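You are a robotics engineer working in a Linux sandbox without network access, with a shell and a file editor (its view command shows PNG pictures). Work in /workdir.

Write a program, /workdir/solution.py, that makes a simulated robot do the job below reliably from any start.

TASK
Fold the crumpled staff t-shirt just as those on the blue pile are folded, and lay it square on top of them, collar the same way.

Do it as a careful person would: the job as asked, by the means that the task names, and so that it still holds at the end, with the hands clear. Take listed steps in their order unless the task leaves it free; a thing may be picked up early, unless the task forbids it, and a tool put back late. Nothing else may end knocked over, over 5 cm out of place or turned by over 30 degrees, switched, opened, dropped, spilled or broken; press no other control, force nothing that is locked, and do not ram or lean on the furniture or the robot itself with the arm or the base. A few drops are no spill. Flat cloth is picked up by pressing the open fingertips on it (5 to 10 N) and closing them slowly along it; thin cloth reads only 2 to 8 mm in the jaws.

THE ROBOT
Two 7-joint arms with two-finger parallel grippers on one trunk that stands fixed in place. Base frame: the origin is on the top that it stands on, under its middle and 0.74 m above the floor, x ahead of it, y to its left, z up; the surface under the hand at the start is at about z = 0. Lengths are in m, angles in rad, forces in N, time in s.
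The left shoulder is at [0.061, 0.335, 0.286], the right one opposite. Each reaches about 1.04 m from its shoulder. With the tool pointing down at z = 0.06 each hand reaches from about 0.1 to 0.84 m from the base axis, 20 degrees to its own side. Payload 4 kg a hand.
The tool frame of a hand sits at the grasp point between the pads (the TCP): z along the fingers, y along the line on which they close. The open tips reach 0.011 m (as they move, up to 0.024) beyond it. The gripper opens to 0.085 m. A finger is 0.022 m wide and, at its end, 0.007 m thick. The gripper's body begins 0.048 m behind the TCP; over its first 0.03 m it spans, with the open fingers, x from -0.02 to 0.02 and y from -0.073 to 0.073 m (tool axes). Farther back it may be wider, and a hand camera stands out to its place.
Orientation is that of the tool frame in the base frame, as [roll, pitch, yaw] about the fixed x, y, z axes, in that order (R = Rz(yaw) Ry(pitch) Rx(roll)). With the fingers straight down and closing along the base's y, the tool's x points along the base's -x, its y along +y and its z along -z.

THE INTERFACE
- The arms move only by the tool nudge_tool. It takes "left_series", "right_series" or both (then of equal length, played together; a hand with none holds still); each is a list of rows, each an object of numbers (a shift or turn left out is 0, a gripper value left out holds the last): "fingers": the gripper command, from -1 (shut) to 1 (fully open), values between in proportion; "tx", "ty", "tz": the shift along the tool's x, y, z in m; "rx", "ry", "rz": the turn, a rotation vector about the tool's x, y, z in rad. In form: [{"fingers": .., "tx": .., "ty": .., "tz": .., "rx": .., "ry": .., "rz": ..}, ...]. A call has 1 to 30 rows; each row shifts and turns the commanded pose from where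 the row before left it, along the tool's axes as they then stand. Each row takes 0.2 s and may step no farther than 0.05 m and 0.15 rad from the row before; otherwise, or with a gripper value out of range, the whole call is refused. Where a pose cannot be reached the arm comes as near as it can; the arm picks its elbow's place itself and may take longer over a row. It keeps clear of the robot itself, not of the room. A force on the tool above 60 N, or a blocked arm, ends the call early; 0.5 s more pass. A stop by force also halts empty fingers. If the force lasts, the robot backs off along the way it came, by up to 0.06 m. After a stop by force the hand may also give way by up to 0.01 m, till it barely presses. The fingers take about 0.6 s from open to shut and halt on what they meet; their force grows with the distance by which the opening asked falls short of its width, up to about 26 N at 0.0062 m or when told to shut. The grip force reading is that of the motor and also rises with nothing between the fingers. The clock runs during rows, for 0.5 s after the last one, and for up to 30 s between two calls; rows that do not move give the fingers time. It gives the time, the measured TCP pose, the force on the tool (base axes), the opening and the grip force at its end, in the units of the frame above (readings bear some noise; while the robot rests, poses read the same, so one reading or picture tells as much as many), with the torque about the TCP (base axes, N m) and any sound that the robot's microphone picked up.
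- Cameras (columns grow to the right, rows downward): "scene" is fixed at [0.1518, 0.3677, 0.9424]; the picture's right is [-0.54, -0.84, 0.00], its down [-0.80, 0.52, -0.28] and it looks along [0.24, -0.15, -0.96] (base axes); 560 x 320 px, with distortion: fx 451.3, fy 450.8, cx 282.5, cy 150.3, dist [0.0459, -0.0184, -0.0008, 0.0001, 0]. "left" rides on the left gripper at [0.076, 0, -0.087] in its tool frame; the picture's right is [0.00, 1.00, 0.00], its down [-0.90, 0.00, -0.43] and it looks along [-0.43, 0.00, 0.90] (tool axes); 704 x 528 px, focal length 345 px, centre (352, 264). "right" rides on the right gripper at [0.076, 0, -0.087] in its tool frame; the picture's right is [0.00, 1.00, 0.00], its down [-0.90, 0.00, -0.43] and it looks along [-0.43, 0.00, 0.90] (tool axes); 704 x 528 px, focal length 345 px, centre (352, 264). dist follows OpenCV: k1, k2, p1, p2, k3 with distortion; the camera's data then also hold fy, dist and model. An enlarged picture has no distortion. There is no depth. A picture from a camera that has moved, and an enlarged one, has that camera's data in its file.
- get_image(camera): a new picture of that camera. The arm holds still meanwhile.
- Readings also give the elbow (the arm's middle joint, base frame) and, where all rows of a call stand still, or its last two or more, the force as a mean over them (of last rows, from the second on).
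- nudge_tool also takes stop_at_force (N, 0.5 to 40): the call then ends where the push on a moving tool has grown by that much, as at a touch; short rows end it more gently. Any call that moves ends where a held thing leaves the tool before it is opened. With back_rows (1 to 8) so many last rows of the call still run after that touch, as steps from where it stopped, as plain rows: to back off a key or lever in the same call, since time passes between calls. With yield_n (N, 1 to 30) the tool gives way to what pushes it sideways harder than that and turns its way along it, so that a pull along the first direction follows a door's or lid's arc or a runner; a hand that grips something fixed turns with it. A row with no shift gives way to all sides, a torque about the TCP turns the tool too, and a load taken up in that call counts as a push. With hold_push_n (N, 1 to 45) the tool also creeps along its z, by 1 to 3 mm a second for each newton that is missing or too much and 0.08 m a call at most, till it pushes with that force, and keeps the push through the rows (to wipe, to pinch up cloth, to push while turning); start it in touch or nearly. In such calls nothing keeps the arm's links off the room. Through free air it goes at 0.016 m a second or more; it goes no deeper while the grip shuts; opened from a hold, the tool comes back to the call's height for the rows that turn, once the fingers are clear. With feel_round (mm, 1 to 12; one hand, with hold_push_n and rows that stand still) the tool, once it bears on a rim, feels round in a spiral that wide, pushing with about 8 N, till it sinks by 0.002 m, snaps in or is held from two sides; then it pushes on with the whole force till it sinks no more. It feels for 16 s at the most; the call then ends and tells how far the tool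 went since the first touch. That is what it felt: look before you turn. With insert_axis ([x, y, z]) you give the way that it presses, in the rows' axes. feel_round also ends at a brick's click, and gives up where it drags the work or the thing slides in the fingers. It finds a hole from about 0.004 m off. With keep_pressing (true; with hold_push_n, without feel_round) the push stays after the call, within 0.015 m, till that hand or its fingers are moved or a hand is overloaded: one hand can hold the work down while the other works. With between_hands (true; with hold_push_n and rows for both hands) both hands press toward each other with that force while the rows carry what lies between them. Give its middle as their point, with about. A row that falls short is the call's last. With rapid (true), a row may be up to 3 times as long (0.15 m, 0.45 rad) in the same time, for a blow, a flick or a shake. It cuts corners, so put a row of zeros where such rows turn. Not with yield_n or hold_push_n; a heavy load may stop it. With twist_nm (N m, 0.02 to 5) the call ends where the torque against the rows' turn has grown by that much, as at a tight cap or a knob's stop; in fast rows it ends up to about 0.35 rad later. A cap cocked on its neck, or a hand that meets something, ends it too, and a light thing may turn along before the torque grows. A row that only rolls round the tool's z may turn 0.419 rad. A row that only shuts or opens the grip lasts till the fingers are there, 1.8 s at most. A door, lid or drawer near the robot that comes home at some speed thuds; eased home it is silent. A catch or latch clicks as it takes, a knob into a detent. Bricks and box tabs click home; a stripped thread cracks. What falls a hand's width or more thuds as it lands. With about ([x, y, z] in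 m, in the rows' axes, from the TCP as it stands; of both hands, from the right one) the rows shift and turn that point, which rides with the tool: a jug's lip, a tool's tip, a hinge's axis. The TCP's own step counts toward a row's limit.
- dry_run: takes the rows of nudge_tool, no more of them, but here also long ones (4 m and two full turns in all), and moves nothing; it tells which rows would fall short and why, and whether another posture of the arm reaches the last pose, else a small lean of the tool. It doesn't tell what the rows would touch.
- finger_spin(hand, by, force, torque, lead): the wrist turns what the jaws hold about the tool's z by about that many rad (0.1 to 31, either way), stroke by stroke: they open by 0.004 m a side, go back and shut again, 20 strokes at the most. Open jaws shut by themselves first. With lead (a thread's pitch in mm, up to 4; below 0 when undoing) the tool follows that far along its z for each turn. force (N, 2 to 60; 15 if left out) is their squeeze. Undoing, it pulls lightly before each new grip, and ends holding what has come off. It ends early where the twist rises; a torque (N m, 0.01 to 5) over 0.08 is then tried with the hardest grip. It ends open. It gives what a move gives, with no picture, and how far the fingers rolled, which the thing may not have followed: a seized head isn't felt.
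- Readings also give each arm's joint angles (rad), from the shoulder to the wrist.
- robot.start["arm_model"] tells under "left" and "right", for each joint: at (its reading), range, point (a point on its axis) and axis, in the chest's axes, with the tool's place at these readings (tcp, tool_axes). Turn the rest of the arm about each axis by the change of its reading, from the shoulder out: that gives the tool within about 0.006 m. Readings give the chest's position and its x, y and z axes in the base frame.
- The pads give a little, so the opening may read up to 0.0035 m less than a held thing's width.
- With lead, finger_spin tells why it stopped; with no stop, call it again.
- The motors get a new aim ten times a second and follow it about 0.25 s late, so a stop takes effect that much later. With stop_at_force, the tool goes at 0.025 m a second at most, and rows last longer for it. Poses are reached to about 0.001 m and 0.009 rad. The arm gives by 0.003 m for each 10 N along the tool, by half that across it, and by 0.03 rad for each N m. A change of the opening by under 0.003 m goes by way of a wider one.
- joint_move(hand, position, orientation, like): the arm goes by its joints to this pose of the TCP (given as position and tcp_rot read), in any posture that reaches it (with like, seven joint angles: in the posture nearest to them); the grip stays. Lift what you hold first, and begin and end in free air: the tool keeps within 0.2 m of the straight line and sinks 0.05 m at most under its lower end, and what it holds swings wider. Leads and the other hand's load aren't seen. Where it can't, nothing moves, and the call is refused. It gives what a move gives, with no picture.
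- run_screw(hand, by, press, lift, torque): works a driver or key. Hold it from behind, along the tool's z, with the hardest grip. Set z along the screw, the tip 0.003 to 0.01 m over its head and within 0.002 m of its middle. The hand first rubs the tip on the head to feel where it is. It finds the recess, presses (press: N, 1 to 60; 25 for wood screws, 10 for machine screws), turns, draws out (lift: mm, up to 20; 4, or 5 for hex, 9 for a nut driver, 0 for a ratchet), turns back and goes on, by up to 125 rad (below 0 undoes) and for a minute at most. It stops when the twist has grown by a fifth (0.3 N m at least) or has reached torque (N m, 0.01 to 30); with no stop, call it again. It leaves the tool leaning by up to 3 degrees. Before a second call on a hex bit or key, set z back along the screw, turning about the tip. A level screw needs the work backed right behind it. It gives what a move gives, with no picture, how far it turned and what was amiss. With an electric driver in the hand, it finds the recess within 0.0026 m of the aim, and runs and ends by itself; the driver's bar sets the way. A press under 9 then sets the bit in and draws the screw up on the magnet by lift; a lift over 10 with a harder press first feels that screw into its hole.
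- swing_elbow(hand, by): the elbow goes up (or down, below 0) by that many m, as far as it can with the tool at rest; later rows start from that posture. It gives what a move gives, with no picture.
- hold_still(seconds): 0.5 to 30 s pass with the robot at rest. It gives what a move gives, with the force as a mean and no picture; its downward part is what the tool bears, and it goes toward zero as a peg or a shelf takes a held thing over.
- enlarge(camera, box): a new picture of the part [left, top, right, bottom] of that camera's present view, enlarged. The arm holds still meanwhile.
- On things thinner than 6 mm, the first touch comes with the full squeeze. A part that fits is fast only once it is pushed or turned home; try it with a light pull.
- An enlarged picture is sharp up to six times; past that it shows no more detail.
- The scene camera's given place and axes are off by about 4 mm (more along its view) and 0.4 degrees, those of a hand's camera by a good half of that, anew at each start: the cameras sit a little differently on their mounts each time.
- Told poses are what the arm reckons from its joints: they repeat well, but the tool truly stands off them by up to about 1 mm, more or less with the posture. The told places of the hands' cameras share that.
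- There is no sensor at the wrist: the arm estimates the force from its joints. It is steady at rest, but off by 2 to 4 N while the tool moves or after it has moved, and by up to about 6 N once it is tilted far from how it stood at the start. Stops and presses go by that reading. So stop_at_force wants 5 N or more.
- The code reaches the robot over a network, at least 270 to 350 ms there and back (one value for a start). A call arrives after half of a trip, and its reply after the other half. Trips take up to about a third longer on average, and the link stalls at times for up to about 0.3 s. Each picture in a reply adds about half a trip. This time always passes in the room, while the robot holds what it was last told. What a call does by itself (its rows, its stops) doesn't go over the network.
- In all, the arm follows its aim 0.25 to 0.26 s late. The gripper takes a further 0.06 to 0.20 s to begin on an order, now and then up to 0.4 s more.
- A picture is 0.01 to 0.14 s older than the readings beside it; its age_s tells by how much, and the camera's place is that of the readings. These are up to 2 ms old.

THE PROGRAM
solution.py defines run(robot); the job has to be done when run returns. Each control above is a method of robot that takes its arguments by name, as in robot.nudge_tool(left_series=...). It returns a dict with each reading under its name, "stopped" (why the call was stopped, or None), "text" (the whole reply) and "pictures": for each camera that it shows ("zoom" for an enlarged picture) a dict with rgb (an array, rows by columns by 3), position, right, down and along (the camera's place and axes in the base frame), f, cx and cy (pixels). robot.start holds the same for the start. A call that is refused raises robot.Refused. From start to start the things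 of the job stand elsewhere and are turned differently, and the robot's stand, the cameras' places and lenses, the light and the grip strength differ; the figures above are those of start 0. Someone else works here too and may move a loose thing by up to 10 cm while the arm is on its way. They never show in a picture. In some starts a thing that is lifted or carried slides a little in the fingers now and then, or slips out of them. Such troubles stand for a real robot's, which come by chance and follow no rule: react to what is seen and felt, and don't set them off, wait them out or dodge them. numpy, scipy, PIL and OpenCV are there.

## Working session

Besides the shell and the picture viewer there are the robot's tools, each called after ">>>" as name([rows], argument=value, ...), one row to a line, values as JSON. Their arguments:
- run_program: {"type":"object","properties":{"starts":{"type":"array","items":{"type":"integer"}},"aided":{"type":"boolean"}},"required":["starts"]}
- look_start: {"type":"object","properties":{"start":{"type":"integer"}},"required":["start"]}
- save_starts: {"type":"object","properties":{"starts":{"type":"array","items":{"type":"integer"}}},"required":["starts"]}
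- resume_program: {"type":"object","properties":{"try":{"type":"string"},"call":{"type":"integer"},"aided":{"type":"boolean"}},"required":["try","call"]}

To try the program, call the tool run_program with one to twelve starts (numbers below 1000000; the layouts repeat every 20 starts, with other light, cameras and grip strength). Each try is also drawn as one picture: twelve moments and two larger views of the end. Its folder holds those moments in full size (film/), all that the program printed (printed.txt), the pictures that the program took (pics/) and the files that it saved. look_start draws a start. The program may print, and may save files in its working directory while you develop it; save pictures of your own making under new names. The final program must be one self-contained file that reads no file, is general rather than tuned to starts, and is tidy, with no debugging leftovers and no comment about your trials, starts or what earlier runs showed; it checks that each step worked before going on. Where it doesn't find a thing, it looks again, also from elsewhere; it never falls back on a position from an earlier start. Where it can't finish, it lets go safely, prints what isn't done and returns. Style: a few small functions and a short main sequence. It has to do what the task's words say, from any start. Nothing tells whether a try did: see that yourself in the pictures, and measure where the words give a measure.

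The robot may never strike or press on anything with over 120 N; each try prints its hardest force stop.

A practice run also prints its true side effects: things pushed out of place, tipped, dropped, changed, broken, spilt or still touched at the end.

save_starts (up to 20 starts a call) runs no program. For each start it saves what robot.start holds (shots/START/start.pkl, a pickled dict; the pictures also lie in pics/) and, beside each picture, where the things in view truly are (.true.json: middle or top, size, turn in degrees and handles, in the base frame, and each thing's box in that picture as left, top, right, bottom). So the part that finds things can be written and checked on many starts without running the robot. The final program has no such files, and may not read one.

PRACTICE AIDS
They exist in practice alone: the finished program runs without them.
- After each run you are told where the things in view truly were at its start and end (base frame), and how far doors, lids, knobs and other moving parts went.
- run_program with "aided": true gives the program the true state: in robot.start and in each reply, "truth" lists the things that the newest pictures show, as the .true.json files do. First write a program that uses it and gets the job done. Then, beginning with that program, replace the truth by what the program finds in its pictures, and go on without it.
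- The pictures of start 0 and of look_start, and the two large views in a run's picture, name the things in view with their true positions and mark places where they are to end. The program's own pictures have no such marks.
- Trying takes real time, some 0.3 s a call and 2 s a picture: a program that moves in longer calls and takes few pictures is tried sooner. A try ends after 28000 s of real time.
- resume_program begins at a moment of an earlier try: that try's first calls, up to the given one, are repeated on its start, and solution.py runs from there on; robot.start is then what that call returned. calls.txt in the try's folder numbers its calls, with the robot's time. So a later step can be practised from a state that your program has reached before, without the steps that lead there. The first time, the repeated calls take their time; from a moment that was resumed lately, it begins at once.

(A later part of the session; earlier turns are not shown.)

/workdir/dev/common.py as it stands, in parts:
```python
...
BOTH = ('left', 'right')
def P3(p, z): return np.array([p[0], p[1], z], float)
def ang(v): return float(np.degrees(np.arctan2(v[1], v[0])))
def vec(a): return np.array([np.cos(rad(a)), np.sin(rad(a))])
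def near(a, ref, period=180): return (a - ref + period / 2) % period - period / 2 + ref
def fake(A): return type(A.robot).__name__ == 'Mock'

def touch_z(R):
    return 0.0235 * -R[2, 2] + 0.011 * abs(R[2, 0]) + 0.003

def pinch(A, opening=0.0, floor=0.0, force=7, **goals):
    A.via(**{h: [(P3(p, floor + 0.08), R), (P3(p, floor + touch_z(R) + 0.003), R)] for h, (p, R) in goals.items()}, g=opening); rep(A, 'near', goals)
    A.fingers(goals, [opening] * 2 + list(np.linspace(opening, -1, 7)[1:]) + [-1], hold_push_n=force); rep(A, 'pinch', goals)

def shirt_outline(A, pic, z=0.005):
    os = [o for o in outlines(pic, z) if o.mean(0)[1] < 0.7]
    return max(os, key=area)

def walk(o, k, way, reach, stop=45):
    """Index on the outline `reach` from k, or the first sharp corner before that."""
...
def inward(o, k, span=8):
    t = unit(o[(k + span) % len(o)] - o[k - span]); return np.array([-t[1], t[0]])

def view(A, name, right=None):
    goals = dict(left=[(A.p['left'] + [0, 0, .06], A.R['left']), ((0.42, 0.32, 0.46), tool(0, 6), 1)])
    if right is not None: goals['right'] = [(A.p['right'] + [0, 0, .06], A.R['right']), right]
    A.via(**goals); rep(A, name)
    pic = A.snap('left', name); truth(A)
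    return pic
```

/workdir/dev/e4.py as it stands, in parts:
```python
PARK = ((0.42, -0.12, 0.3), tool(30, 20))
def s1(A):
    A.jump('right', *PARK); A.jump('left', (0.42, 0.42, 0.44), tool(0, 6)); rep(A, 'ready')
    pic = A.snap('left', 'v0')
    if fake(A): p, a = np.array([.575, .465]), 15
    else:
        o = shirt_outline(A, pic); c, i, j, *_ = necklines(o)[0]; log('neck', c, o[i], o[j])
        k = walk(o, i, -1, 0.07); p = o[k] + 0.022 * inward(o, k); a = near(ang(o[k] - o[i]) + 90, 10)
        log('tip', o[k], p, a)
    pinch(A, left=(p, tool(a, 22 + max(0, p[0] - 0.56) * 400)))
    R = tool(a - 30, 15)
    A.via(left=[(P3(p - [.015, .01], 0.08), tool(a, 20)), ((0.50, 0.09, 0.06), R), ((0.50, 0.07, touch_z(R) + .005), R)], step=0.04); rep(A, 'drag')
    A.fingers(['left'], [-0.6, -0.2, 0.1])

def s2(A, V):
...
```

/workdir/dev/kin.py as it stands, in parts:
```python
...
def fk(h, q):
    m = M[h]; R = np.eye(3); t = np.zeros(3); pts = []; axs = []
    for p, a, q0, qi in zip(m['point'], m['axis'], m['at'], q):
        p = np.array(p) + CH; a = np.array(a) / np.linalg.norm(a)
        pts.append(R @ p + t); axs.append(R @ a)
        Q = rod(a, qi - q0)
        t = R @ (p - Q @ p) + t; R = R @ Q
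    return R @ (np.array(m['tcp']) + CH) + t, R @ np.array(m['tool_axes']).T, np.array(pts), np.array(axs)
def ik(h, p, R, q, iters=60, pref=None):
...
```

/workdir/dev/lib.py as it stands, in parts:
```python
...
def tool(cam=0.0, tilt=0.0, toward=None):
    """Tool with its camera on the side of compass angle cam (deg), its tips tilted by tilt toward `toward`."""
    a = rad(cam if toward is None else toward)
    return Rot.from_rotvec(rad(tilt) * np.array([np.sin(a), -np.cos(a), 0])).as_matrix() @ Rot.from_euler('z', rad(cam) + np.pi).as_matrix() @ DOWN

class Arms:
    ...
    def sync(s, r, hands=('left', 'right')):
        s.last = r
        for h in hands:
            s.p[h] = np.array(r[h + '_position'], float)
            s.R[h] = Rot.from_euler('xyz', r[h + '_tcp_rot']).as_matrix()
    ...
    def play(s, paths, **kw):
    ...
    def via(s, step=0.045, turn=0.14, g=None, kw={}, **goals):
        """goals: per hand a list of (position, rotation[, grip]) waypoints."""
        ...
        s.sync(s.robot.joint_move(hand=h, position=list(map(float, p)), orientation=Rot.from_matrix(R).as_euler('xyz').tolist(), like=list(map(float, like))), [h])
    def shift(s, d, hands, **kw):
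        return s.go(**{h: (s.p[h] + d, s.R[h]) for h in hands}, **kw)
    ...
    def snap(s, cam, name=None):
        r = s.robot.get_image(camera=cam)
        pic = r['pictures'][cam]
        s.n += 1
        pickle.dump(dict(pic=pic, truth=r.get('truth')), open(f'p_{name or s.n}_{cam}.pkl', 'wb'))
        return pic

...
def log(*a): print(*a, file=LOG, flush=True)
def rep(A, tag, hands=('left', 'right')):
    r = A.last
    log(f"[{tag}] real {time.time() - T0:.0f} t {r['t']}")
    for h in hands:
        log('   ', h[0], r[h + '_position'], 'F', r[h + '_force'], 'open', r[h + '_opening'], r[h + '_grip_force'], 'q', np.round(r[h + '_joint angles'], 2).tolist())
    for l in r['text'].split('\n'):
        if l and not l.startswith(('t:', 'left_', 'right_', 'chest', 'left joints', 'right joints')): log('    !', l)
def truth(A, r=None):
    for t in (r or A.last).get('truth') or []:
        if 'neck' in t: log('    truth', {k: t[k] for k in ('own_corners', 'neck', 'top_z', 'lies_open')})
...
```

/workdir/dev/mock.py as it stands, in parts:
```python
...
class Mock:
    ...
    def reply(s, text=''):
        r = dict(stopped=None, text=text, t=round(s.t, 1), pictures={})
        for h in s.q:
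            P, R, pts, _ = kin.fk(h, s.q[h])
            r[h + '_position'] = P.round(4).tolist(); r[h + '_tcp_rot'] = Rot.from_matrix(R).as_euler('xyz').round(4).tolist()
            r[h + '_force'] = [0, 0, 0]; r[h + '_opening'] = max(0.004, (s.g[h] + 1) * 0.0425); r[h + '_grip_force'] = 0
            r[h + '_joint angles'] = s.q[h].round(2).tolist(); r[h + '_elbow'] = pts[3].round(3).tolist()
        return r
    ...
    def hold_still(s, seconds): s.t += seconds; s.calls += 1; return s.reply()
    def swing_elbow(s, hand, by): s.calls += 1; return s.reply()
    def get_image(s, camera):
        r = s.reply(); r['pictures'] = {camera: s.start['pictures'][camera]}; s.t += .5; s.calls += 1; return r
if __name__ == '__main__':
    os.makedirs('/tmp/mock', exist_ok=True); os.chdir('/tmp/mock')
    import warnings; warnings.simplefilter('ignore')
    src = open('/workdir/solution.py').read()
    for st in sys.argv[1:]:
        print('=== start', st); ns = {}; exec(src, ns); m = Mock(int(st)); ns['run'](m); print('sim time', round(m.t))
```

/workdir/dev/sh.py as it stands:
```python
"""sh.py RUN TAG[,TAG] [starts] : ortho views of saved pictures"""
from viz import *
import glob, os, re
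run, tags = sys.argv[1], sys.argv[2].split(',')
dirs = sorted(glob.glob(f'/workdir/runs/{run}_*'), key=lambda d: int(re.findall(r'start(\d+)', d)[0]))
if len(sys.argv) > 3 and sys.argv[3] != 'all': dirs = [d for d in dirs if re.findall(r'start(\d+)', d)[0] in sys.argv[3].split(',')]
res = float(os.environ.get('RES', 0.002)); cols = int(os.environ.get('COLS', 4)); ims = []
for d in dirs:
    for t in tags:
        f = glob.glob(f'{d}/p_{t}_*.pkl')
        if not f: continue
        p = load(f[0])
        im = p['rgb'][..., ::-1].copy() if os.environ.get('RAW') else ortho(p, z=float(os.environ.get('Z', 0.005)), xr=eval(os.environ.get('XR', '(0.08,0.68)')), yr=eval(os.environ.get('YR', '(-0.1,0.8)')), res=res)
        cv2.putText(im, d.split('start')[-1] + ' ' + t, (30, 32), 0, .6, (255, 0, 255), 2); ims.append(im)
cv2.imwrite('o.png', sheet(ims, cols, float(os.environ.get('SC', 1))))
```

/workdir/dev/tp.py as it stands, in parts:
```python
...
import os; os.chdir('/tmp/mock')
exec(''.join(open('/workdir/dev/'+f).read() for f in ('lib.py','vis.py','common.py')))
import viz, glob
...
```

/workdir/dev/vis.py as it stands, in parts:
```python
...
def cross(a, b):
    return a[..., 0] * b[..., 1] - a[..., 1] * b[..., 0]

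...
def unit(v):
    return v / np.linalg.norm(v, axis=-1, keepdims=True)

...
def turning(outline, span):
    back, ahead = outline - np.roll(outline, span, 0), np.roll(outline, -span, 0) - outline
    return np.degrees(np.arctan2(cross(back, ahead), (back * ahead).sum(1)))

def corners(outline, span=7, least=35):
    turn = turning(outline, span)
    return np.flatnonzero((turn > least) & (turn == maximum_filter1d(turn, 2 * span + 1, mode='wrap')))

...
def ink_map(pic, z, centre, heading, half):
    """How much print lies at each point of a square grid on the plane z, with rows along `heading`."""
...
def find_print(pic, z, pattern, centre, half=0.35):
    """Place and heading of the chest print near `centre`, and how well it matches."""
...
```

View /workdir/dev/o.png

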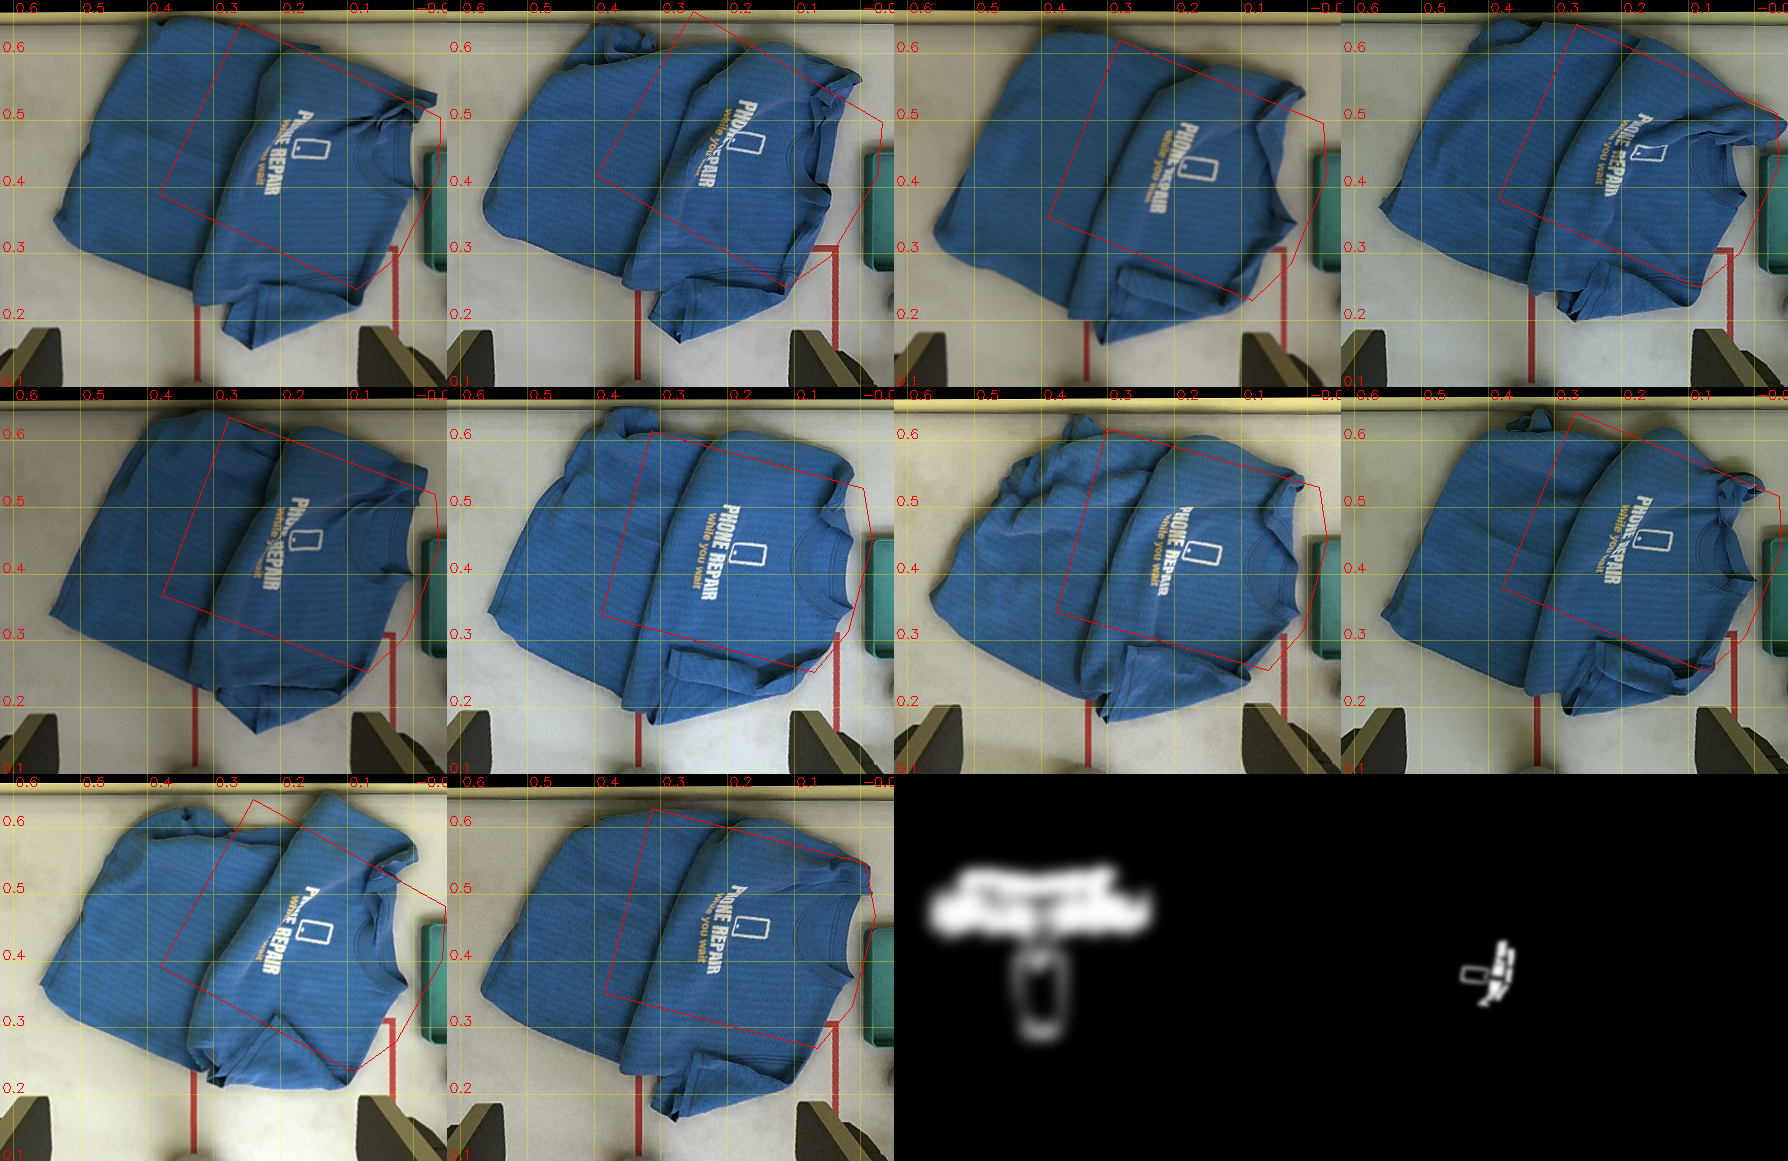

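```bash
cd /workdir/dev; python3 - <<'E'
s=open('common.py').read()
a=s.index('def pinch'); b=s.index('def shirt_outline')
s=s[:a]+'''def pinch(A, opening=0.0, floor=0.0, force=7, **goals):
    A.via(**{h: [(P3(p, floor + 0.08), R), (P3(p, floor + touch_z(R) + 0.003), R)] for h, (p, R) in goals.items()}, g=opening); rep(A, 'near', goals)
    gs = [opening] * 3 + list(np.linspace(opening, -1, 9)[1:]) + [-1] * 3
    A.play({h: [(A.p[h] + A.R[h][:, 0] * 0.0004 * (k % 2 == 0), A.R[h], g) for k, g in enumerate(gs)] for h in goals}, hold_push_n=force); rep(A, 'pinch', goals)

'''+s[b:]
s+='''
def pattern(A):
    A.via(left=[((0.40, 0.6, 0.38), tool(0, 6), 1), ((0.31, 0.79, 0.30), tool(10, 8))]); rep(A, 'pile')
    pic = A.snap('left', 'pile')
    if fake(A): return None
    return ink_map(pic, 0.039, np.array([.158, .805]), 1.0, 0.1)
'''
open('common.py','w').write(s)
s=open('e4.py').read()
open('s12.py','w').write(s[:s.index('def s3')])
E
cat > s345.py <<'E'
def s3(A, V, pat):
    pic = view(A, 'v2', PARK)
    if fake(A): ps, ph, a_s, a_h = np.array([.32, .07]), np.array([.42, .5]), 70, 60
    else:
        o = shirt_outline(A, pic); c, a, q = find_print(pic, 0.012, pat, o.mean(0)); log('print', c, a, q)
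        guess = c + turned(a) @ [0.19, -0.06]
        turn = turning(o, 7); ks = corners(o, 7, 25)
        i = min(ks, key=lambda k: np.linalg.norm(o[k] - guess) / 0.02 - min(turn[k], 90) / 30)
        k = walk(o, i, -1, V.get('u', 0.072), 90); down = turned(-V.get('slope', 22)) @ -unit(turned(90) @ (o[k] - o[i]))
        down = unit(down + vec(a + 180))
        ps = o[k] + 0.02 * down; a_s = ang(down)
        m = np.argmax(o @ vec(a - 140)); k = walk(o, m, -1, V.get('hem', 0.095), 90)
        ph = o[k] + 0.022 * inward(o, k); a_h = ang(-inward(o, k, 12)); log('s3', o[i], ps, a_s, o[m], ph, a_h)
        if q < 0.7 or ph[0] > 0.57 or ph[1] - ps[1] < 0.2: return print('bad s3')
    pinch(A, left=(ph, tool(near(a_h, 60))), right=(ps, tool(near(a_s, 70))))
    y0 = V.get('y0', 0.07)
    def both(x, z, tl, tr, to, L): return ((x, y0 + L, z), tool(90, tl, 0)), ((x, y0, z), tool(90, tr, to))
    def path(ways, **kw):
        W = [both(*w) for w in ways]; A.via(left=[w[0] for w in W], right=[w[1] for w in W], **kw)
    A.shift([0, 0, 0.06], BOTH); rep(A, 'lift3')
    path([(0.42, 0.3, 15, 20, 40, 0.55), (0.42, 0.57, 32, 45, 40, 0.58)]); rep(A, 'hang3')
    A.shift([0, 0.07, 0], ['left'], step=0.005, kw=dict(stop_at_force=6)); rep(A, 'taut')
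    L = A.p['left'][1] - A.p['right'][1] - V.get('ease', 0.008); log('L', L)
    A.snap('scene', 'hang3'); truth(A)
    zt = V.get('zt', 0.286); xn = V.get('xn', 0.335)
    path([(0.38, zt + 0.24, 28, 40, 40, L), (0.605, zt, 35, 35, 20, L), (xn + 0.02, 0.075, 25, 25, 0, L), (xn, 0.065, 25, 25, 0, L)], step=0.035); rep(A, 'laid3')
    A.via(**{h: [(A.p[h], A.R[h], -0.6), (A.p[h], A.R[h], -0.4), (A.p[h] + [-0.02, 0, 0.03], A.R[h], -0.4)] for h in BOTH})
    return True

def s4(A, V, pat):
    pic = view(A, 'v3', PARK)
    if fake(A): y, xa, xb = 0.40, 0.32, 0.605
    else:
        o = shirt_outline(A, pic, 0.012); c, a, q = find_print(pic, 0.015, pat, o.mean(0)); log('print', c, a, q)
        y = o[:, 1].min() + V.get('s', 0.38); xs = o[abs(o[:, 1] - y) < 0.03, 0]; xa, xb = xs.min(), xs.max(); log('strip', y, xa, xb)
        if q < 0.8 or not 0.24 < xb - xa < 0.33: return print('bad s4')
    e = V.get('e', 0.025); D = xb - xa - 2 * e - 0.003
    pinch(A, floor=0.004, left=((xb - e, y), tool(0, 20 + max(0, xb - e - 0.56) * 400)), right=((xa + e, y), tool(12, 32)))
    def both(r, a, z, tl, tr): return (P3(np.array(r) + D * vec(a), z), tool(a, tl)), (P3(r, z), tool(max(a, 12) - max(0, a - 60) * 0.5, tr))
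    def path(ways, **kw):
        W = [both(*w) for w in ways]; A.via(left=[w[0] for w in W], right=[w[1] for w in W], **kw)
    yr = V.get('yr', 0.55); h = V.get('h', 0)
    path([((xa + e, y), 0, 0.08, 30, 32), ((0.33, y - 0.1), 0, 0.3, 30, 40), ((0.35, 0.3), 20, 0.42, 30, 50), ((0.52, 0.42), 70, 0.43, 35, 75), ((0.58, 0.46), 90 + h, 0.41, 35, 80)]); rep(A, 'hang4')
    A.snap('scene', 'hang4'); truth(A)
    path([((0.48, 0.5), 90 + h, 0.33, 35, 75), ((0.30, yr - 0.01), 90 + h, 0.15, 35, 65), ((0.235, yr), 90 + h, 0.08, 35, 60)], step=0.035); rep(A, 'laid4')
    A.via(right=[(A.p['right'], A.R['right'], -0.6), (A.p['right'], A.R['right'], -0.3), (A.p['right'] - 0.05 * A.R['right'][:, 2] + [0, 0, 0.02], A.R['right'], -0.3),
                 ((0.33, 0.42, 0.3), tool(70, 60), 1), ((0.42, 0.45, 0.36), tool(125, 70, 100), 1)]); rep(A, 'free4')
    A.snap('right', 'mid')
    goal = np.array([0.009 + 0.012, 0.945 - e - 0.005])
    A.via(left=[(P3(goal, 0.082), tool(90, 48))], step=0.025); rep(A, 'dragged')
    A.via(left=[(A.p['left'], A.R['left'], -0.6), (A.p['left'], A.R['left'], -0.3), (A.p['left'] - 0.05 * A.R['left'][:, 2] + [0, 0, 0.02], A.R['left'], -0.3)], right=[(A.p['right'], A.R['right'])] * 2 + [((0.42, 0.3, 0.36), tool(70, 50))])
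    A.via(left=[((0.2, 0.78, 0.25), tool(50, 20), 1), ((0.33, 0.77, 0.33), tool(10, 8))], right=[((0.42, 0.1, 0.36), tool(50, 30)), PARK]); rep(A, 'end')
    pic = A.snap('left', 'v4'); truth(A)
    if not fake(A): log('print', *find_print(pic, 0.065, pat, np.array([.2, .75])))
    return True
E
cat > m.py <<'E'
def run(robot):
    A = Arms(robot); V = {}
    if fake(A): s1(A); s2(A, V); view(A, 'x', PARK)
    pat = pattern(A)
    s3(A, V, pat) and s4(A, V, pat)
E
cat > mk.sh <<'E'
cd /workdir/dev; cat lib.py vis.py common.py s12.py s345.py m.py > ../solution.py
E
sh mk.sh; python3 mock.py 0; grep -A2 -E "^\[(hang4|laid4|free4|dragged|end)" /tmp/mock/log.txt; python3 - <<'E'
import numpy as np
# direction check of `down`
rad=np.radians
def turned(a): return np.array([[np.cos(rad(a)), -np.sin(rad(a))], [np.sin(rad(a)), np.cos(rad(a))]])
e=np.array([-np.cos(rad(24)),np.sin(rad(24))])  # collar toward -y, wearer's left toward -x
print(turned(-22) @ -(turned(90)@e), turned(22) @ -(turned(90)@e))
E
```

```text
=== start 0
   WARN call 32 {'Lupper-Rfore': -0.025, 'Lupper-Rwrist': -0.02}
   WARN call 33 {'Lupper-Rfore': -0.009, 'Lupper-Rwrist': -0.001}
   WARN call 34 {'Lupper-Rfore': -0.049, 'Lupper-Rwrist': -0.046}
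   WARN call 36 {'right upper mast': -0.004, 'right upper pole': 0.004}
   WARN call 37 {'right upper mast': -0.004, 'right upper pole': -0.012, 'right fore pole': -0.002}
sim time 111
[hang4] real 2 t 92.8
    l [0.58, 0.692, 0.41] F [0, 0, 0] open 0.004 0 q [0.01, 0.67, 0.86, 0.89, -0.01, 1.38, -0.94]
    r [0.58, 0.46, 0.4099] F [0, 0, 0] open 0.004 0 q [0.55, 1.29, -1.5, 0.71, 1.21, 0.34, 0.13]
[laid4] real 2 t 97.2
    l [0.235, 0.782, 0.08] F [0, 0, 0] open 0.004 0 q [-0.56, 0.66, 0.61, 2.27, 0.13, -0.22, -0.74]
    r [0.235, 0.55, 0.08] F [0, 0, 0] open 0.004 0 q [1.54, 1.21, 0.32, 1.09, 0.28, -0.19, -0.6]
[free4] real 2 t 101.0
    l [0.235, 0.782, 0.08] F [0, 0, 0] open 0.004 0 q [-0.56, 0.66, 0.61, 2.27, 0.13, -0.22, -0.74]
    r [0.42, 0.45, 0.36] F [0, 0, 0] open 0.085 0 q [0.53, 1.36, -1.73, 0.85, 1.0, 0.69, 0.97]
[dragged] real 2 t 104.6
    l [0.021, 0.915, 0.082] F [0, 0, 0] open 0.004 0 q [-1.29, 0.81, 0.56, 2.18, 0.53, -0.74, -0.63]
    r [0.42, 0.45, 0.36] F [0, 0, 0] open 0.085 0 q [0.53, 1.36, -1.73, 0.85, 1.0, 0.69, 0.97]
[end] real 2 t 110.7
    l [0.33, 0.77, 0.33] F [0, 0, 0] open 0.085 0 q [-0.89, 0.44, 0.32, 1.25, 2.88, -1.41, -2.1]
    r [0.42, -0.12, 0.3] F [0, 0, 0] open 0.085 0 q [-0.58, 0.19, -1.26, 1.88, 0.3, 0.87, -0.28]
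[0.7193398  0.69465837] [0.0348995  0.99939083]
```

```bash
cd /workdir/dev; python3 - <<'E'
s=open('mock.py').read()
s=s.replace("    def swing_elbow(s, hand, by): s.calls += 1; return s.reply()\n","""    def swing_elbow(s, hand, by):
        s.calls += 1; s.t += 2; p, R, pts, _ = kin.fk(hand, s.q[hand]); z0 = pts[3, 2]
        for _ in range(60):
            P, Q, pts, axs = kin.fk(hand, s.q[hand]); n = np.linalg.svd(np.vstack([np.cross(axs, P - pts).T, axs.T]))[2][-1]
            slope = n @ np.r_[np.cross(axs[:3], pts[3] - pts[:3])[:, 2], np.zeros(4)]
            if abs(slope) < 0.003 or abs(pts[3, 2] - z0) > abs(by): break
            s.q[hand], _ = kin.ik(hand, p, R, s.q[hand] + n * 0.05 * np.sign(slope * by))
        return s.reply()
""")
open('mock.py','w').write(s)
s=open('lib.py').read()
s=s.replace("    def shift(s,","""    def elbows(s, hands=('left', 'right')):
        for h in hands: s.sync(s.robot.swing_elbow(hand=h, by=0.2), [h]); rep(s, 'elbow', [h])
    def shift(s,""")
open('lib.py','w').write(s)
s=open('common.py').read()
s=s.replace("((0.42, 0.32, 0.46), tool(0, 6), 1)","((0.48, 0.32, 0.46), tool(0, 3), 1)").replace("((0.40, 0.6, 0.38), tool(0, 6), 1)","((0.42, 0.6, 0.38), tool(0, 3), 1)")
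open('common.py','w').write(s)
s=open('s12.py').read()
s=s.replace("PARK = ((0.42, -0.12, 0.3), tool(30, 20))","PARK = ((0.46, -0.08, 0.3), tool(35, 0))").replace("(0.42, 0.42, 0.44), tool(0, 6)","(0.48, 0.42, 0.44), tool(0, 3)")
open('s12.py','w').write(s)
s=open('s345.py').read()
s=s.replace("turned(-V.get('slope', 22))","turned(V.get('slope', 22))")
s=s.replace("    e = V.get('e', 0.025);","    A.elbows()\n    e = V.get('e', 0.025);")
s=s.replace("((0.52, 0.42), 70, 0.43, 35, 75), ((0.58, 0.46), 90 + h, 0.41, 35, 80)]); rep(A, 'hang4')","((0.52, 0.33), 80, 0.43, 30, 60)]); rep(A, 'hang4'); A.elbows()")
s=s.replace("path([((0.48, 0.5), 90 + h","path([((0.58, 0.46), 90 + h, 0.41, 35, 80), ((0.48, 0.5), 90 + h")
open('s345.py','w').write(s)
E
sh mk.sh; python3 mock.py 0; grep -A2 -E "^\[(elbow|hang4|laid4|free4|dragged|end)" /tmp/mock/log.txt | cut -c1-150
```

```text
=== start 0
   WARN call 34 {'Lupper-Rfore': -0.03, 'Lupper-Rwrist': -0.02, 'right upper mast': -0.003}
   WARN call 35 {'right upper mast': -0.003, 'Lupper-Rfore': -0.013, 'Lupper-Rwrist': -0.001}
   WARN call 36 {'right upper mast': 0.004, 'Lupper-Rfore': -0.047, 'Lupper-Rwrist': -0.044, 'right upper pole': -0.009, 'right fore pole': -0.002}
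   WARN call 41 {'Lupper-Rvis': 0.009}
sim time 120
[elbow] real 1 t 82.5
    l [0.48, 0.32, 0.46] F [0, 0, 0] open 0.085 0 q [0.06, 0.24, 0.06, 1.1, -0.01, 1.76, -0.01]
[elbow] real 1 t 84.5
    r [0.46, -0.08, 0.3001] F [0, 0, 0] open 0.025500000000000002 0 q [0.54, 0.4, -0.03, 1.37, 0.01, 1.37, 0.04]
[near] real 1 t 88.1
--
[hang4] real 2 t 96.4
    l [0.5602, 0.5585, 0.43] F [0, 0, 0] open 0.004 0 q [0.2, 0.44, 0.65, 1.1, 0.19, 1.41, -1.04]
    r [0.52, 0.33, 0.43] F [0, 0, 0] open 0.004 0 q [0.52, 0.69, -0.66, 1.1, 0.16, 0.44, 0.28]
[elbow] real 2 t 98.4
    l [0.5602, 0.5585, 0.4301] F [0, 0, 0] open 0.004 0 q [-0.08, 0.4, 0.14, 1.09, 0.43, 1.46, -1.2]
[elbow] real 2 t 100.4
    r [0.52, 0.33, 0.43] F [0, 0, 0] open 0.004 0 q [0.84, 0.6, 0.0, 1.12, -0.72, 0.52, 0.85]
[laid4] real 2 t 105.8
    l [0.2351, 0.782, 0.08] F [0, 0, 0] open 0.004 0 q [-0.36, 0.78, 0.94, 2.28, 0.87, -0.35, -1.53]
    r [0.235, 0.55, 0.08] F [0, 0, 0] open 0.004 0 q [1.06, 1.38, -0.9, 1.06, -0.8, -0.55, 1.53]
[free4] real 2 t 109.6
    l [0.2351, 0.782, 0.08] F [0, 0, 0] open 0.004 0 q [-0.36, 0.78, 0.94, 2.28, 0.87, -0.35, -1.53]
    r [0.4199, 0.4499, 0.36] F [0, 0, 0] open 0.085 0 q [0.76, 0.95, -0.3, 0.87, -1.04, 0.72, 1.95]
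[dragged] real 2 t 113.2
    l [0.021, 0.915, 0.0819] F [0, 0, 0] open 0.004 0 q [-0.99, 1.04, 1.06, 2.19, 0.75, -1.0, -1.1]
    r [0.4199, 0.4499, 0.36] F [0, 0, 0] open 0.085 0 q [0.76, 0.95, -0.3, 0.87, -1.04, 0.72, 1.95]
[end] real 2 t 119.3
    l [0.33, 0.77, 0.33] F [0, 0, 0] open 0.085 0 q [-0.56, 0.53, 0.93, 1.26, 2.59, -1.5, -1.88]
    r [0.46, -0.08, 0.3] F [0, 0, 0] open 0.085 0 q [1.05, 0.46, 0.79, 1.4, -0.33, 1.42, 0.35]
```

```bash
cd /workdir/dev; python3 - <<'E'
s=open('s345.py').read()
s=s.replace("((0.52, 0.33), 80, 0.43, 30, 60)]); rep(A, 'hang4')","((0.52, 0.33), 80, 0.43, 25, 60), ((0.57, 0.45), 90 + h, 0.42, 30, 75)]); rep(A, 'hang4')")
s=s.replace("path([((0.58, 0.46), 90 + h, 0.41, 35, 80), ((0.48, 0.5), 90 + h, 0.33, 35, 75), ((0.30, yr - 0.01), 90 + h, 0.15, 35, 65), ((0.235, yr), 90 + h, 0.08, 35, 60)]","path([((0.48, 0.5), 90 + h, 0.33, 20, 70), ((0.30, yr - 0.01), 90 + h, 0.15, 10, 55), ((0.235, yr), 90 + h, 0.08, 10, 50)]")
s=s.replace("((0.33, 0.42, 0.3), tool(70, 60), 1), ((0.42, 0.45, 0.36), tool(125, 70, 100), 1)","((0.35, 0.42, 0.2), tool(70, 50), 1), ((0.45, 0.42, 0.3), tool(115, 65, 90), 1)")
s=s.replace("    A.snap('right', 'mid')\n","    A.snap('right', 'mid'); A.elbows(['left'])\n")
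s=s.replace("((0.42, 0.3, 0.36), tool(70, 50))","((0.45, 0.25, 0.3), tool(70, 40))")
s=s.replace("A.via(left=[((0.2, 0.78, 0.25), tool(50, 20), 1), ((0.33, 0.77, 0.33), tool(10, 8))], right=[((0.42, 0.1, 0.36), tool(50, 30)), PARK])","A.via(left=[((0.06, 0.84, 0.2), tool(80, 5), 1), ((0.33, 0.77, 0.33), tool(10, 8))], right=[((0.45, 0.1, 0.3), tool(50, 20)), PARK])")
open('s345.py','w').write(s)
E
sh mk.sh; python3 mock.py 0; grep -A2 -E "^\[(elbow|hang4|laid4|free4|dragged|end)" /tmp/mock/log.txt | cut -c1-150 | tail -22
```

```text
=== start 0
   WARN call 34 {'Lupper-Rfore': -0.03, 'Lupper-Rwrist': -0.02, 'right upper mast': -0.003}
   WARN call 35 {'right upper mast': -0.003, 'Lupper-Rfore': -0.013, 'Lupper-Rwrist': -0.001}
   WARN call 36 {'right upper mast': 0.004, 'Lupper-Rfore': -0.047, 'Lupper-Rwrist': -0.044, 'right upper pole': -0.009, 'right fore pole': -0.002}
   WARN call 40 {'right upper mast': -0.016, 'right upper pole': -0.014, 'Lbase-Rfore': 0.018, 'Lupper-Rfore': 0.016}
   WARN call 41 {'right upper mast': -0.016, 'right upper pole': -0.017, 'Lbase-Rfore': 0.018, 'Lupper-Rfore': 0.016, 'right fore pole': -0.008}
sim time 121
--
[hang4] real 2 t 97.0
    l [0.57, 0.682, 0.4199] F [0, 0, 0] open 0.004 0 q [-0.1, 0.64, 0.69, 0.81, 0.03, 1.49, -0.95]
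    r [0.57, 0.45, 0.42] F [0, 0, 0] open 0.004 0 q [0.61, 1.07, -0.89, 0.7, 0.19, 0.32, 0.58]
[elbow] real 2 t 99.0
    l [0.57, 0.682, 0.4201] F [0, 0, 0] open 0.004 0 q [-0.33, 0.6, 0.11, 0.8, 0.41, 1.53, -1.13]
[elbow] real 2 t 101.0
    r [0.57, 0.45, 0.42] F [0, 0, 0] open 0.004 0 q [0.85, 0.95, 0.01, 0.72, -1.2, 0.48, 1.28]
[laid4] real 2 t 105.4
    l [0.2349, 0.782, 0.08] F [0, 0, 0] open 0.004 0 q [-1.15, 0.61, 0.02, 1.87, 0.12, 0.51, -0.51]
    r [0.2349, 0.55, 0.08] F [0, 0, 0] open 0.004 0 q [1.59, 1.23, 0.53, 0.93, -1.12, 0.28, 0.66]
[free4] real 2 t 109.0
    l [0.2349, 0.782, 0.08] F [0, 0, 0] open 0.004 0 q [-1.15, 0.61, 0.02, 1.87, 0.12, 0.51, -0.51]
    r [0.45, 0.42, 0.3] F [0, 0, 0] open 0.085 0 q [0.69, 0.91, -0.41, 1.1, -1.0, 0.45, 1.98]
[elbow] real 2 t 111.5
    l [0.2349, 0.782, 0.08] F [0, 0, 0] open 0.004 0 q [-1.15, 0.61, 0.02, 1.87, 0.12, 0.51, -0.51]
[dragged] real 2 t 114.6
    l [0.021, 0.915, 0.082] F [0, 0, 0] open 0.004 0 q [-1.48, 0.76, 0.27, 2.17, 0.35, -0.65, -0.35]
    r [0.45, 0.42, 0.3] F [0, 0, 0] open 0.085 0 q [0.69, 0.91, -0.41, 1.1, -1.0, 0.45, 1.98]
[end] real 2 t 120.9
    l [0.33, 0.77, 0.33] F [0, 0, 0] open 0.085 0 q [-1.64, 0.65, -1.11, 1.21, 0.51, 1.47, 0.47]
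    r [0.46, -0.08, 0.3] F [0, 0, 0] open 0.085 0 q [1.01, 0.45, 0.72, 1.39, -0.3, 1.41, 0.32]
```

```bash
cd /workdir/dev; python3 - <<'E'
s=open('s345.py').read()
s=s.replace("V.get('y0', 0.07)","V.get('y0', 0.035)").replace("y, xa, xb = 0.40,","y, xa, xb = 0.365,")
s=s.replace("right=((xa + e, y), tool(12, 32))","right=((xa + e, y), tool(20, 15))").replace("tool(max(a, 12) -","tool(max(a, 20) -")
s=s.replace("0, 0.08, 30, 32), ((0.33, y - 0.1), 0, 0.3, 30, 40), ((0.35, 0.3), 20, 0.42, 30, 50), ((0.52, 0.33), 80,","0, 0.07, 30, 16), ((0.35, y - 0.1), 5, 0.2, 30, 20), ((0.40, 0.22), 40, 0.40, 25, 35), ((0.52, 0.33), 80,")
s=s.replace("rep(A, 'hang4'); A.elbows()","rep(A, 'hang4'); A.elbows(['left'])").replace("A.snap('right', 'mid'); A.elbows(['left'])","A.snap('right', 'mid')")
open('s345.py','w').write(s)
E
sh mk.sh; python3 mock.py 0 20; grep -A2 -E "^\[(elbow|hang4|laid4|free4|dragged|end)" /tmp/mock/log.txt | cut -c1-150 | tail -18
```

```text
=== start 0
   WARN call 36 {'Lfore-Rfore': 0.013, 'Lfore-Rwrist': 0.016}
sim time 117
=== start 20
   WARN call 36 {'Lfore-Rfore': 0.011, 'Lfore-Rwrist': 0.014}
sim time 117
--
[hang4] real 2 t 96.4
    l [0.5699, 0.682, 0.42] F [0, 0, 0] open 0.004 0 q [0.04, 0.73, 1.15, 0.82, -0.31, 1.51, -0.78]
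    r [0.5699, 0.45, 0.42] F [0, 0, 0] open 0.004 0 q [0.64, 1.04, -0.74, 0.7, -0.11, 0.32, 0.76]
[elbow] real 2 t 98.4
    l [0.5699, 0.682, 0.4201] F [0, 0, 0] open 0.004 0 q [-0.33, 0.6, 0.09, 0.8, 0.42, 1.53, -1.14]
[laid4] real 2 t 102.8
    l [0.235, 0.782, 0.08] F [0, 0, 0] open 0.004 0 q [-1.16, 0.61, 0.0, 1.86, 0.14, 0.51, -0.52]
    r [0.235, 0.55, 0.08] F [0, 0, 0] open 0.004 0 q [1.48, 1.2, 0.21, 0.92, -0.35, 0.17, 0.14]
[free4] real 2 t 106.4
    l [0.235, 0.782, 0.08] F [0, 0, 0] open 0.004 0 q [-1.16, 0.61, 0.0, 1.86, 0.14, 0.51, -0.52]
    r [0.45, 0.4199, 0.3] F [0, 0, 0] open 0.085 0 q [0.49, 1.09, -1.03, 1.09, 0.24, 0.31, 1.14]
[dragged] real 2 t 110.0
    l [0.021, 0.915, 0.082] F [0, 0, 0] open 0.004 0 q [-1.47, 0.76, 0.29, 2.17, 0.36, -0.66, -0.36]
    r [0.45, 0.4199, 0.3] F [0, 0, 0] open 0.085 0 q [0.49, 1.09, -1.03, 1.09, 0.24, 0.31, 1.14]
[end] real 2 t 116.3
    l [0.33, 0.77, 0.33] F [0, 0, 0] open 0.085 0 q [-1.64, 0.65, -1.12, 1.21, 0.52, 1.48, 0.47]
    r [0.46, -0.08, 0.3] F [0, 0, 0] open 0.085 0 q [0.53, 0.4, -0.04, 1.37, 0.02, 1.37, 0.04]
```

>>> resume_program(try="007_start100", call=17, aided=true)

```text
start 100: the program ran to its end; ended at 164 s after 28 calls; force stops 0; side effects: none; picture: runs/009_start100/film.png
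truly, at the start (base frame, m): crumpled staff t-shirt middle [0.281, 0.432, 0.022], its own corners (two of the hem, then the upper outer ends) [[0.177, 0.532, 0.002], [0.161, 0.4, 0.001], [0.17, 0.547, 0.025], [0.369, 0.436, 0.027]], the middle of its top edge [0.492, 0.52, 0.002], 27% lying open
truly, at the end (base frame, m): crumpled staff t-shirt middle [0.189, 0.785, 0.049], its own corners (two of the hem, then the upper outer ends) [[0.295, 0.881, 0.056], [0.258, 0.678, 0.044], [0.275, 0.632, 0.001], [0.299, 0.869, 0.053]], the middle of its top edge [0.379, 0.827, 0.052], 34% lying open; folded staff t-shirt middle [0.195, 0.802, 0.029], turned -89.0 degrees; folded staff t-shirt middle [0.201, 0.794, 0.009], turned -91.0 degrees
```

```bash
cd /workdir/dev; cut -c1-200 ../runs/009_start100/log.txt; RES=0.0012 COLS=2 XR='(-0.03,0.68)' YR='(-0.1,1.0)' python3 sh.py 009 v2,v3,mid,v4
```

```text
[pile] real 439 t 69.5
    l [0.3131, 0.7904, 0.3008] F [1.4, -0.3, -2.1] open 0.0848 0.0 q [-0.69, 0.53, 0.78, 1.3, -0.51, 1.41, 1.29]
    r [0.42, -0.12, 0.2995] F [-0.6, 0.1, 1.2] open 0.038 0.1 q [-0.08, 0.08, -0.64, 1.89, 0.08, 0.84, -0.07]
[v2] real 446 t 74.7
    l [0.4803, 0.3219, 0.46] F [-1.8, 1.0, 0.1] open 0.0852 0.1 q [0.39, 0.25, 0.55, 1.11, -0.14, 1.77, 0.11]
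    r [0.4607, -0.0809, 0.3007] F [-1.2, 1.7, -0.8] open 0.038 0.0 q [0.16, 0.48, -0.65, 1.35, 0.28, 1.4, -0.18]
    truth {'own_corners': [[0.606, 0.324, 0.003], [0.348, 0.542, 0.002], [0.216, 0.213, 0.025], [0.516, 0.185, 0.036]], 'neck': [0.467, 0.007, 0.002], 'top_z': 0.061, 'lies_open': 0.52}
print [0.44512211 0.18855951] -111.0 0.91378343
s3 [ 0.39349598 -0.00084543] [0.33618255 0.05653021] 74.83531251167487 [0.33901099 0.54283747] [0.41698735 0.48478032] 64.73973133109607
[near] real 463 t 79.6
    l [0.4162, 0.4815, 0.0291] F [-0.3, 1.5, -1.6] open 0.042 0.1 q [-0.04, 0.69, 0.52, 2.07, -0.65, 0.55, -0.1]
    r [0.3355, 0.0555, 0.0292] F [-2.6, 0.3, 0.6] open 0.0428 0.1 q [0.58, 0.86, -0.6, 1.73, 0.66, 0.77, -0.2]
[pinch] real 578 t 89.2
    l [0.4179, 0.4826, 0.0266] F [-0.1, 1.9, 6.9] open 0.0048 6.3 q [-0.05, 0.69, 0.51, 2.07, -0.66, 0.54, -0.1]
    r [0.3365, 0.0574, 0.0267] F [-1.4, -1.6, 6.2] open 0.0052 5.4 q [0.58, 0.86, -0.59, 1.74, 0.67, 0.75, -0.21]
[lift3] real 594 t 90.5
    l [0.4166, 0.4819, 0.0828] F [-0.1, 1.5, -1.1] open 0.0044 5.5 q [0.04, 0.58, 0.63, 2.04, -0.53, 0.69, -0.2]
    r [0.3349, 0.0561, 0.0831] F [-1.0, 0.8, 0.4] open 0.0044 3.0 q [0.54, 0.77, -0.66, 1.71, 0.59, 0.87, -0.14]
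[hang3] real 636 t 94.2
    l [0.4194, 0.6164, 0.5698] F [-1.1, 1.5, -2.6] open 0.0044 5.9 q [-0.26, 0.18, 0.96, 1.02, -0.67, 1.74, -0.58]
    r [0.4222, 0.0362, 0.57] F [0.7, -1.2, 0.2] open 0.0044 3.6 q [-0.11, 0.03, -0.98, 1.28, 0.16, 1.08, 0.68]
[taut] real 666 t 97.9
    l [0.4197, 0.6854, 0.5693] F [0.2, -2.5, -2.1] open 0.0044 5.2 q [-0.59, 0.36, 0.94, 0.81, -0.9, 1.88, -0.48]
    r [0.4222, 0.0366, 0.5705] F [0.8, 1.7, 0.8] open 0.0028 28.9 q [-0.11, 0.03, -0.98, 1.28, 0.16, 1.07, 0.69]
L 0.6412
    truth {'own_corners': [[0.44, 0.678, 0.197], [0.42, 0.694, 0.464], [0.394, 0.162, 0.355], [0.478, 0.182, 0.078]], 'neck': [0.44, 0.034, 0.416], 'top_z': 0.561, 'lies_open': 0.11}
[laid3] real 728 t 104.0
    l [0.3357, 0.6761, 0.0656] F [-0.5, -2.4, -0.1] open 0.0044 6.3 q [-0.68, 0.71, 0.72, 2.11, -1.35, 0.89, 0.81]
    r [0.337, 0.0374, 0.0647] F [0.3, 2.4, 1.9] open 0.0024 28.6 q [0.84, 0.7, -0.5, 2.02, 1.27, 0.76, -0.72]
[v3] real 752 t 110.2
    l [0.4789, 0.3199, 0.4592] F [-1.3, 0.5, -1.8] open 0.0848 0.0 q [0.39, 0.24, 0.53, 1.12, -0.13, 1.76, 0.1]
    r [0.4608, -0.079, 0.3] F [-0.8, 0.5, 0.0] open 0.0256 0.1 q [0.17, 0.48, -0.64, 1.35, 0.28, 1.41, -0.19]
    truth {'own_corners': [[0.528, 0.679, 0.002], [0.419, 0.688, 0.002], [0.513, 0.155, 0.014], [0.417, 0.196, 0.001]], 'neck': [0.465, 0.028, 0.002], 'top_z': 0.049, 'lies_open': 0.53}
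print [0.11640526 0.78109482] -176.5 0.81117254
strip 0.3940056524092463 0.3228145132368216 0.5982867704166295
[elbow] real 756 t 112.3
    l [0.4789, 0.3199, 0.4593] F [-1.6, 0.1, -1.4] open 0.0848 0.1 q [0.39, 0.24, 0.53, 1.12, -0.13, 1.76, 0.1]
    ! left hand out of reach, approached as far as the arm can: row 1
[elbow] real 758 t 113.9
    r [0.4605, -0.0789, 0.2996] F [0.0, 0.9, -0.9] open 0.0256 0.1 q [0.28, 0.44, -0.44, 1.36, 0.19, 1.39, -0.11]
    ! right hand out of reach, approached as far as the arm can: row 1
[near] real 766 t 118.2
    l [0.5722, 0.3939, 0.0354] F [0.5, 0.8, -1.9] open 0.042 0.0 q [-0.31, 0.71, -0.2, 2.06, -0.66, -0.08, 0.86]
    r [0.35, 0.3951, 0.0368] F [0.7, -1.5, 1.8] open 0.0428 0.0 q [1.25, 1.43, -0.2, 0.19, 0.41, 1.38, -0.97]
[pinch] real 884 t 128.1
    l [0.5793, 0.3948, 0.03] F [-0.5, 1.4, 7.9] open 0.0048 7.6 q [-0.3, 0.73, -0.19, 2.05, -0.66, -0.08, 0.86]
    r [0.3539, 0.3972, 0.029] F [0.3, -0.9, 7.2] open 0.002 29.2 q [1.25, 1.44, -0.19, 0.19, 0.41, 1.35, -0.98]
[hang4] real 965 t 135.1
    l [0.5705, 0.6723, 0.4147] F [-1.1, 1.2, 0.0] open 0.0036 3.7 q [-0.03, 0.65, 0.82, 0.85, -0.05, 1.48, -0.92]
    r [0.5706, 0.4516, 0.412] F [-0.5, 1.1, -0.1] open 0.002 28.5 q [0.6, 1.11, -1.0, 0.69, 0.39, 0.34, 0.47]
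[elbow] real 983 t 137.2
    l [0.5705, 0.6721, 0.4148] F [-0.1, 0.8, -1.4] open 0.0036 3.0 q [-0.19, 0.6, 0.4, 0.84, 0.23, 1.49, -1.06]
    ! left hand out of reach, approached as far as the arm can: row 1
    truth {'own_corners': [[0.519, 0.731, 0.088], [0.541, 0.522, 0.096], [0.546, 0.442, 0.074], [0.571, 0.687, 0.093]], 'neck': [0.594, 0.63, 0.012], 'top_z': 0.422, 'lies_open': 0.12}
[laid4] real 1069 t 144.5
    l [0.2348, 0.7722, 0.0794] F [0.7, -0.1, -0.6] open 0.0036 4.1 q [-0.52, 0.78, 0.98, 1.92, -0.92, 0.76, 0.42]
    r [0.2358, 0.5497, 0.0795] F [0.2, -0.9, 1.2] open 0.002 28.4 q [1.43, 1.19, 0.08, 0.92, 0.15, 0.16, -0.26]
[free4] real 1149 t 151.2
    l [0.2348, 0.7723, 0.0796] F [0.4, -0.7, -1.0] open 0.0036 4.1 q [-0.52, 0.78, 0.98, 1.92, -0.92, 0.76, 0.42]
    r [0.4509, 0.4214, 0.3002] F [-0.7, -0.3, -0.2] open 0.0852 0.0 q [0.43, 1.31, -1.52, 1.07, 1.18, 0.52, 0.58]
[dragged] real 1201 t 155.2
    l [0.0207, 0.9142, 0.0829] F [1.9, -0.7, -1.7] open 0.0036 3.4 q [-1.03, 0.98, 0.97, 2.19, -2.42, 0.95, 2.12]
    r [0.4508, 0.4214, 0.3005] F [-1.4, -0.2, -0.4] open 0.0852 0.0 q [0.43, 1.31, -1.51, 1.07, 1.18, 0.52, 0.58]
[end] real 1229 t 163.5
    l [0.3302, 0.7697, 0.3316] F [-0.5, 0.9, -1.3] open 0.0852 0.1 q [-0.57, 0.52, 0.92, 1.26, -0.54, 1.5, 1.26]
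    r [0.4602, -0.0799, 0.301] F [-1.1, -0.2, -0.8] open 0.0852 0.0 q [0.03, 0.55, -0.9, 1.35, 0.42, 1.44, -0.3]
    truth {'own_corners': [[0.295, 0.881, 0.056], [0.258, 0.678, 0.044], [0.275, 0.632, 0.001], [0.299, 0.869, 0.053]], 'neck': [0.379, 0.827, 0.052], 'top_z': 0.082, 'lies_open': 0.34}
print [0.162 0.798] 6.0 0.87892723
```

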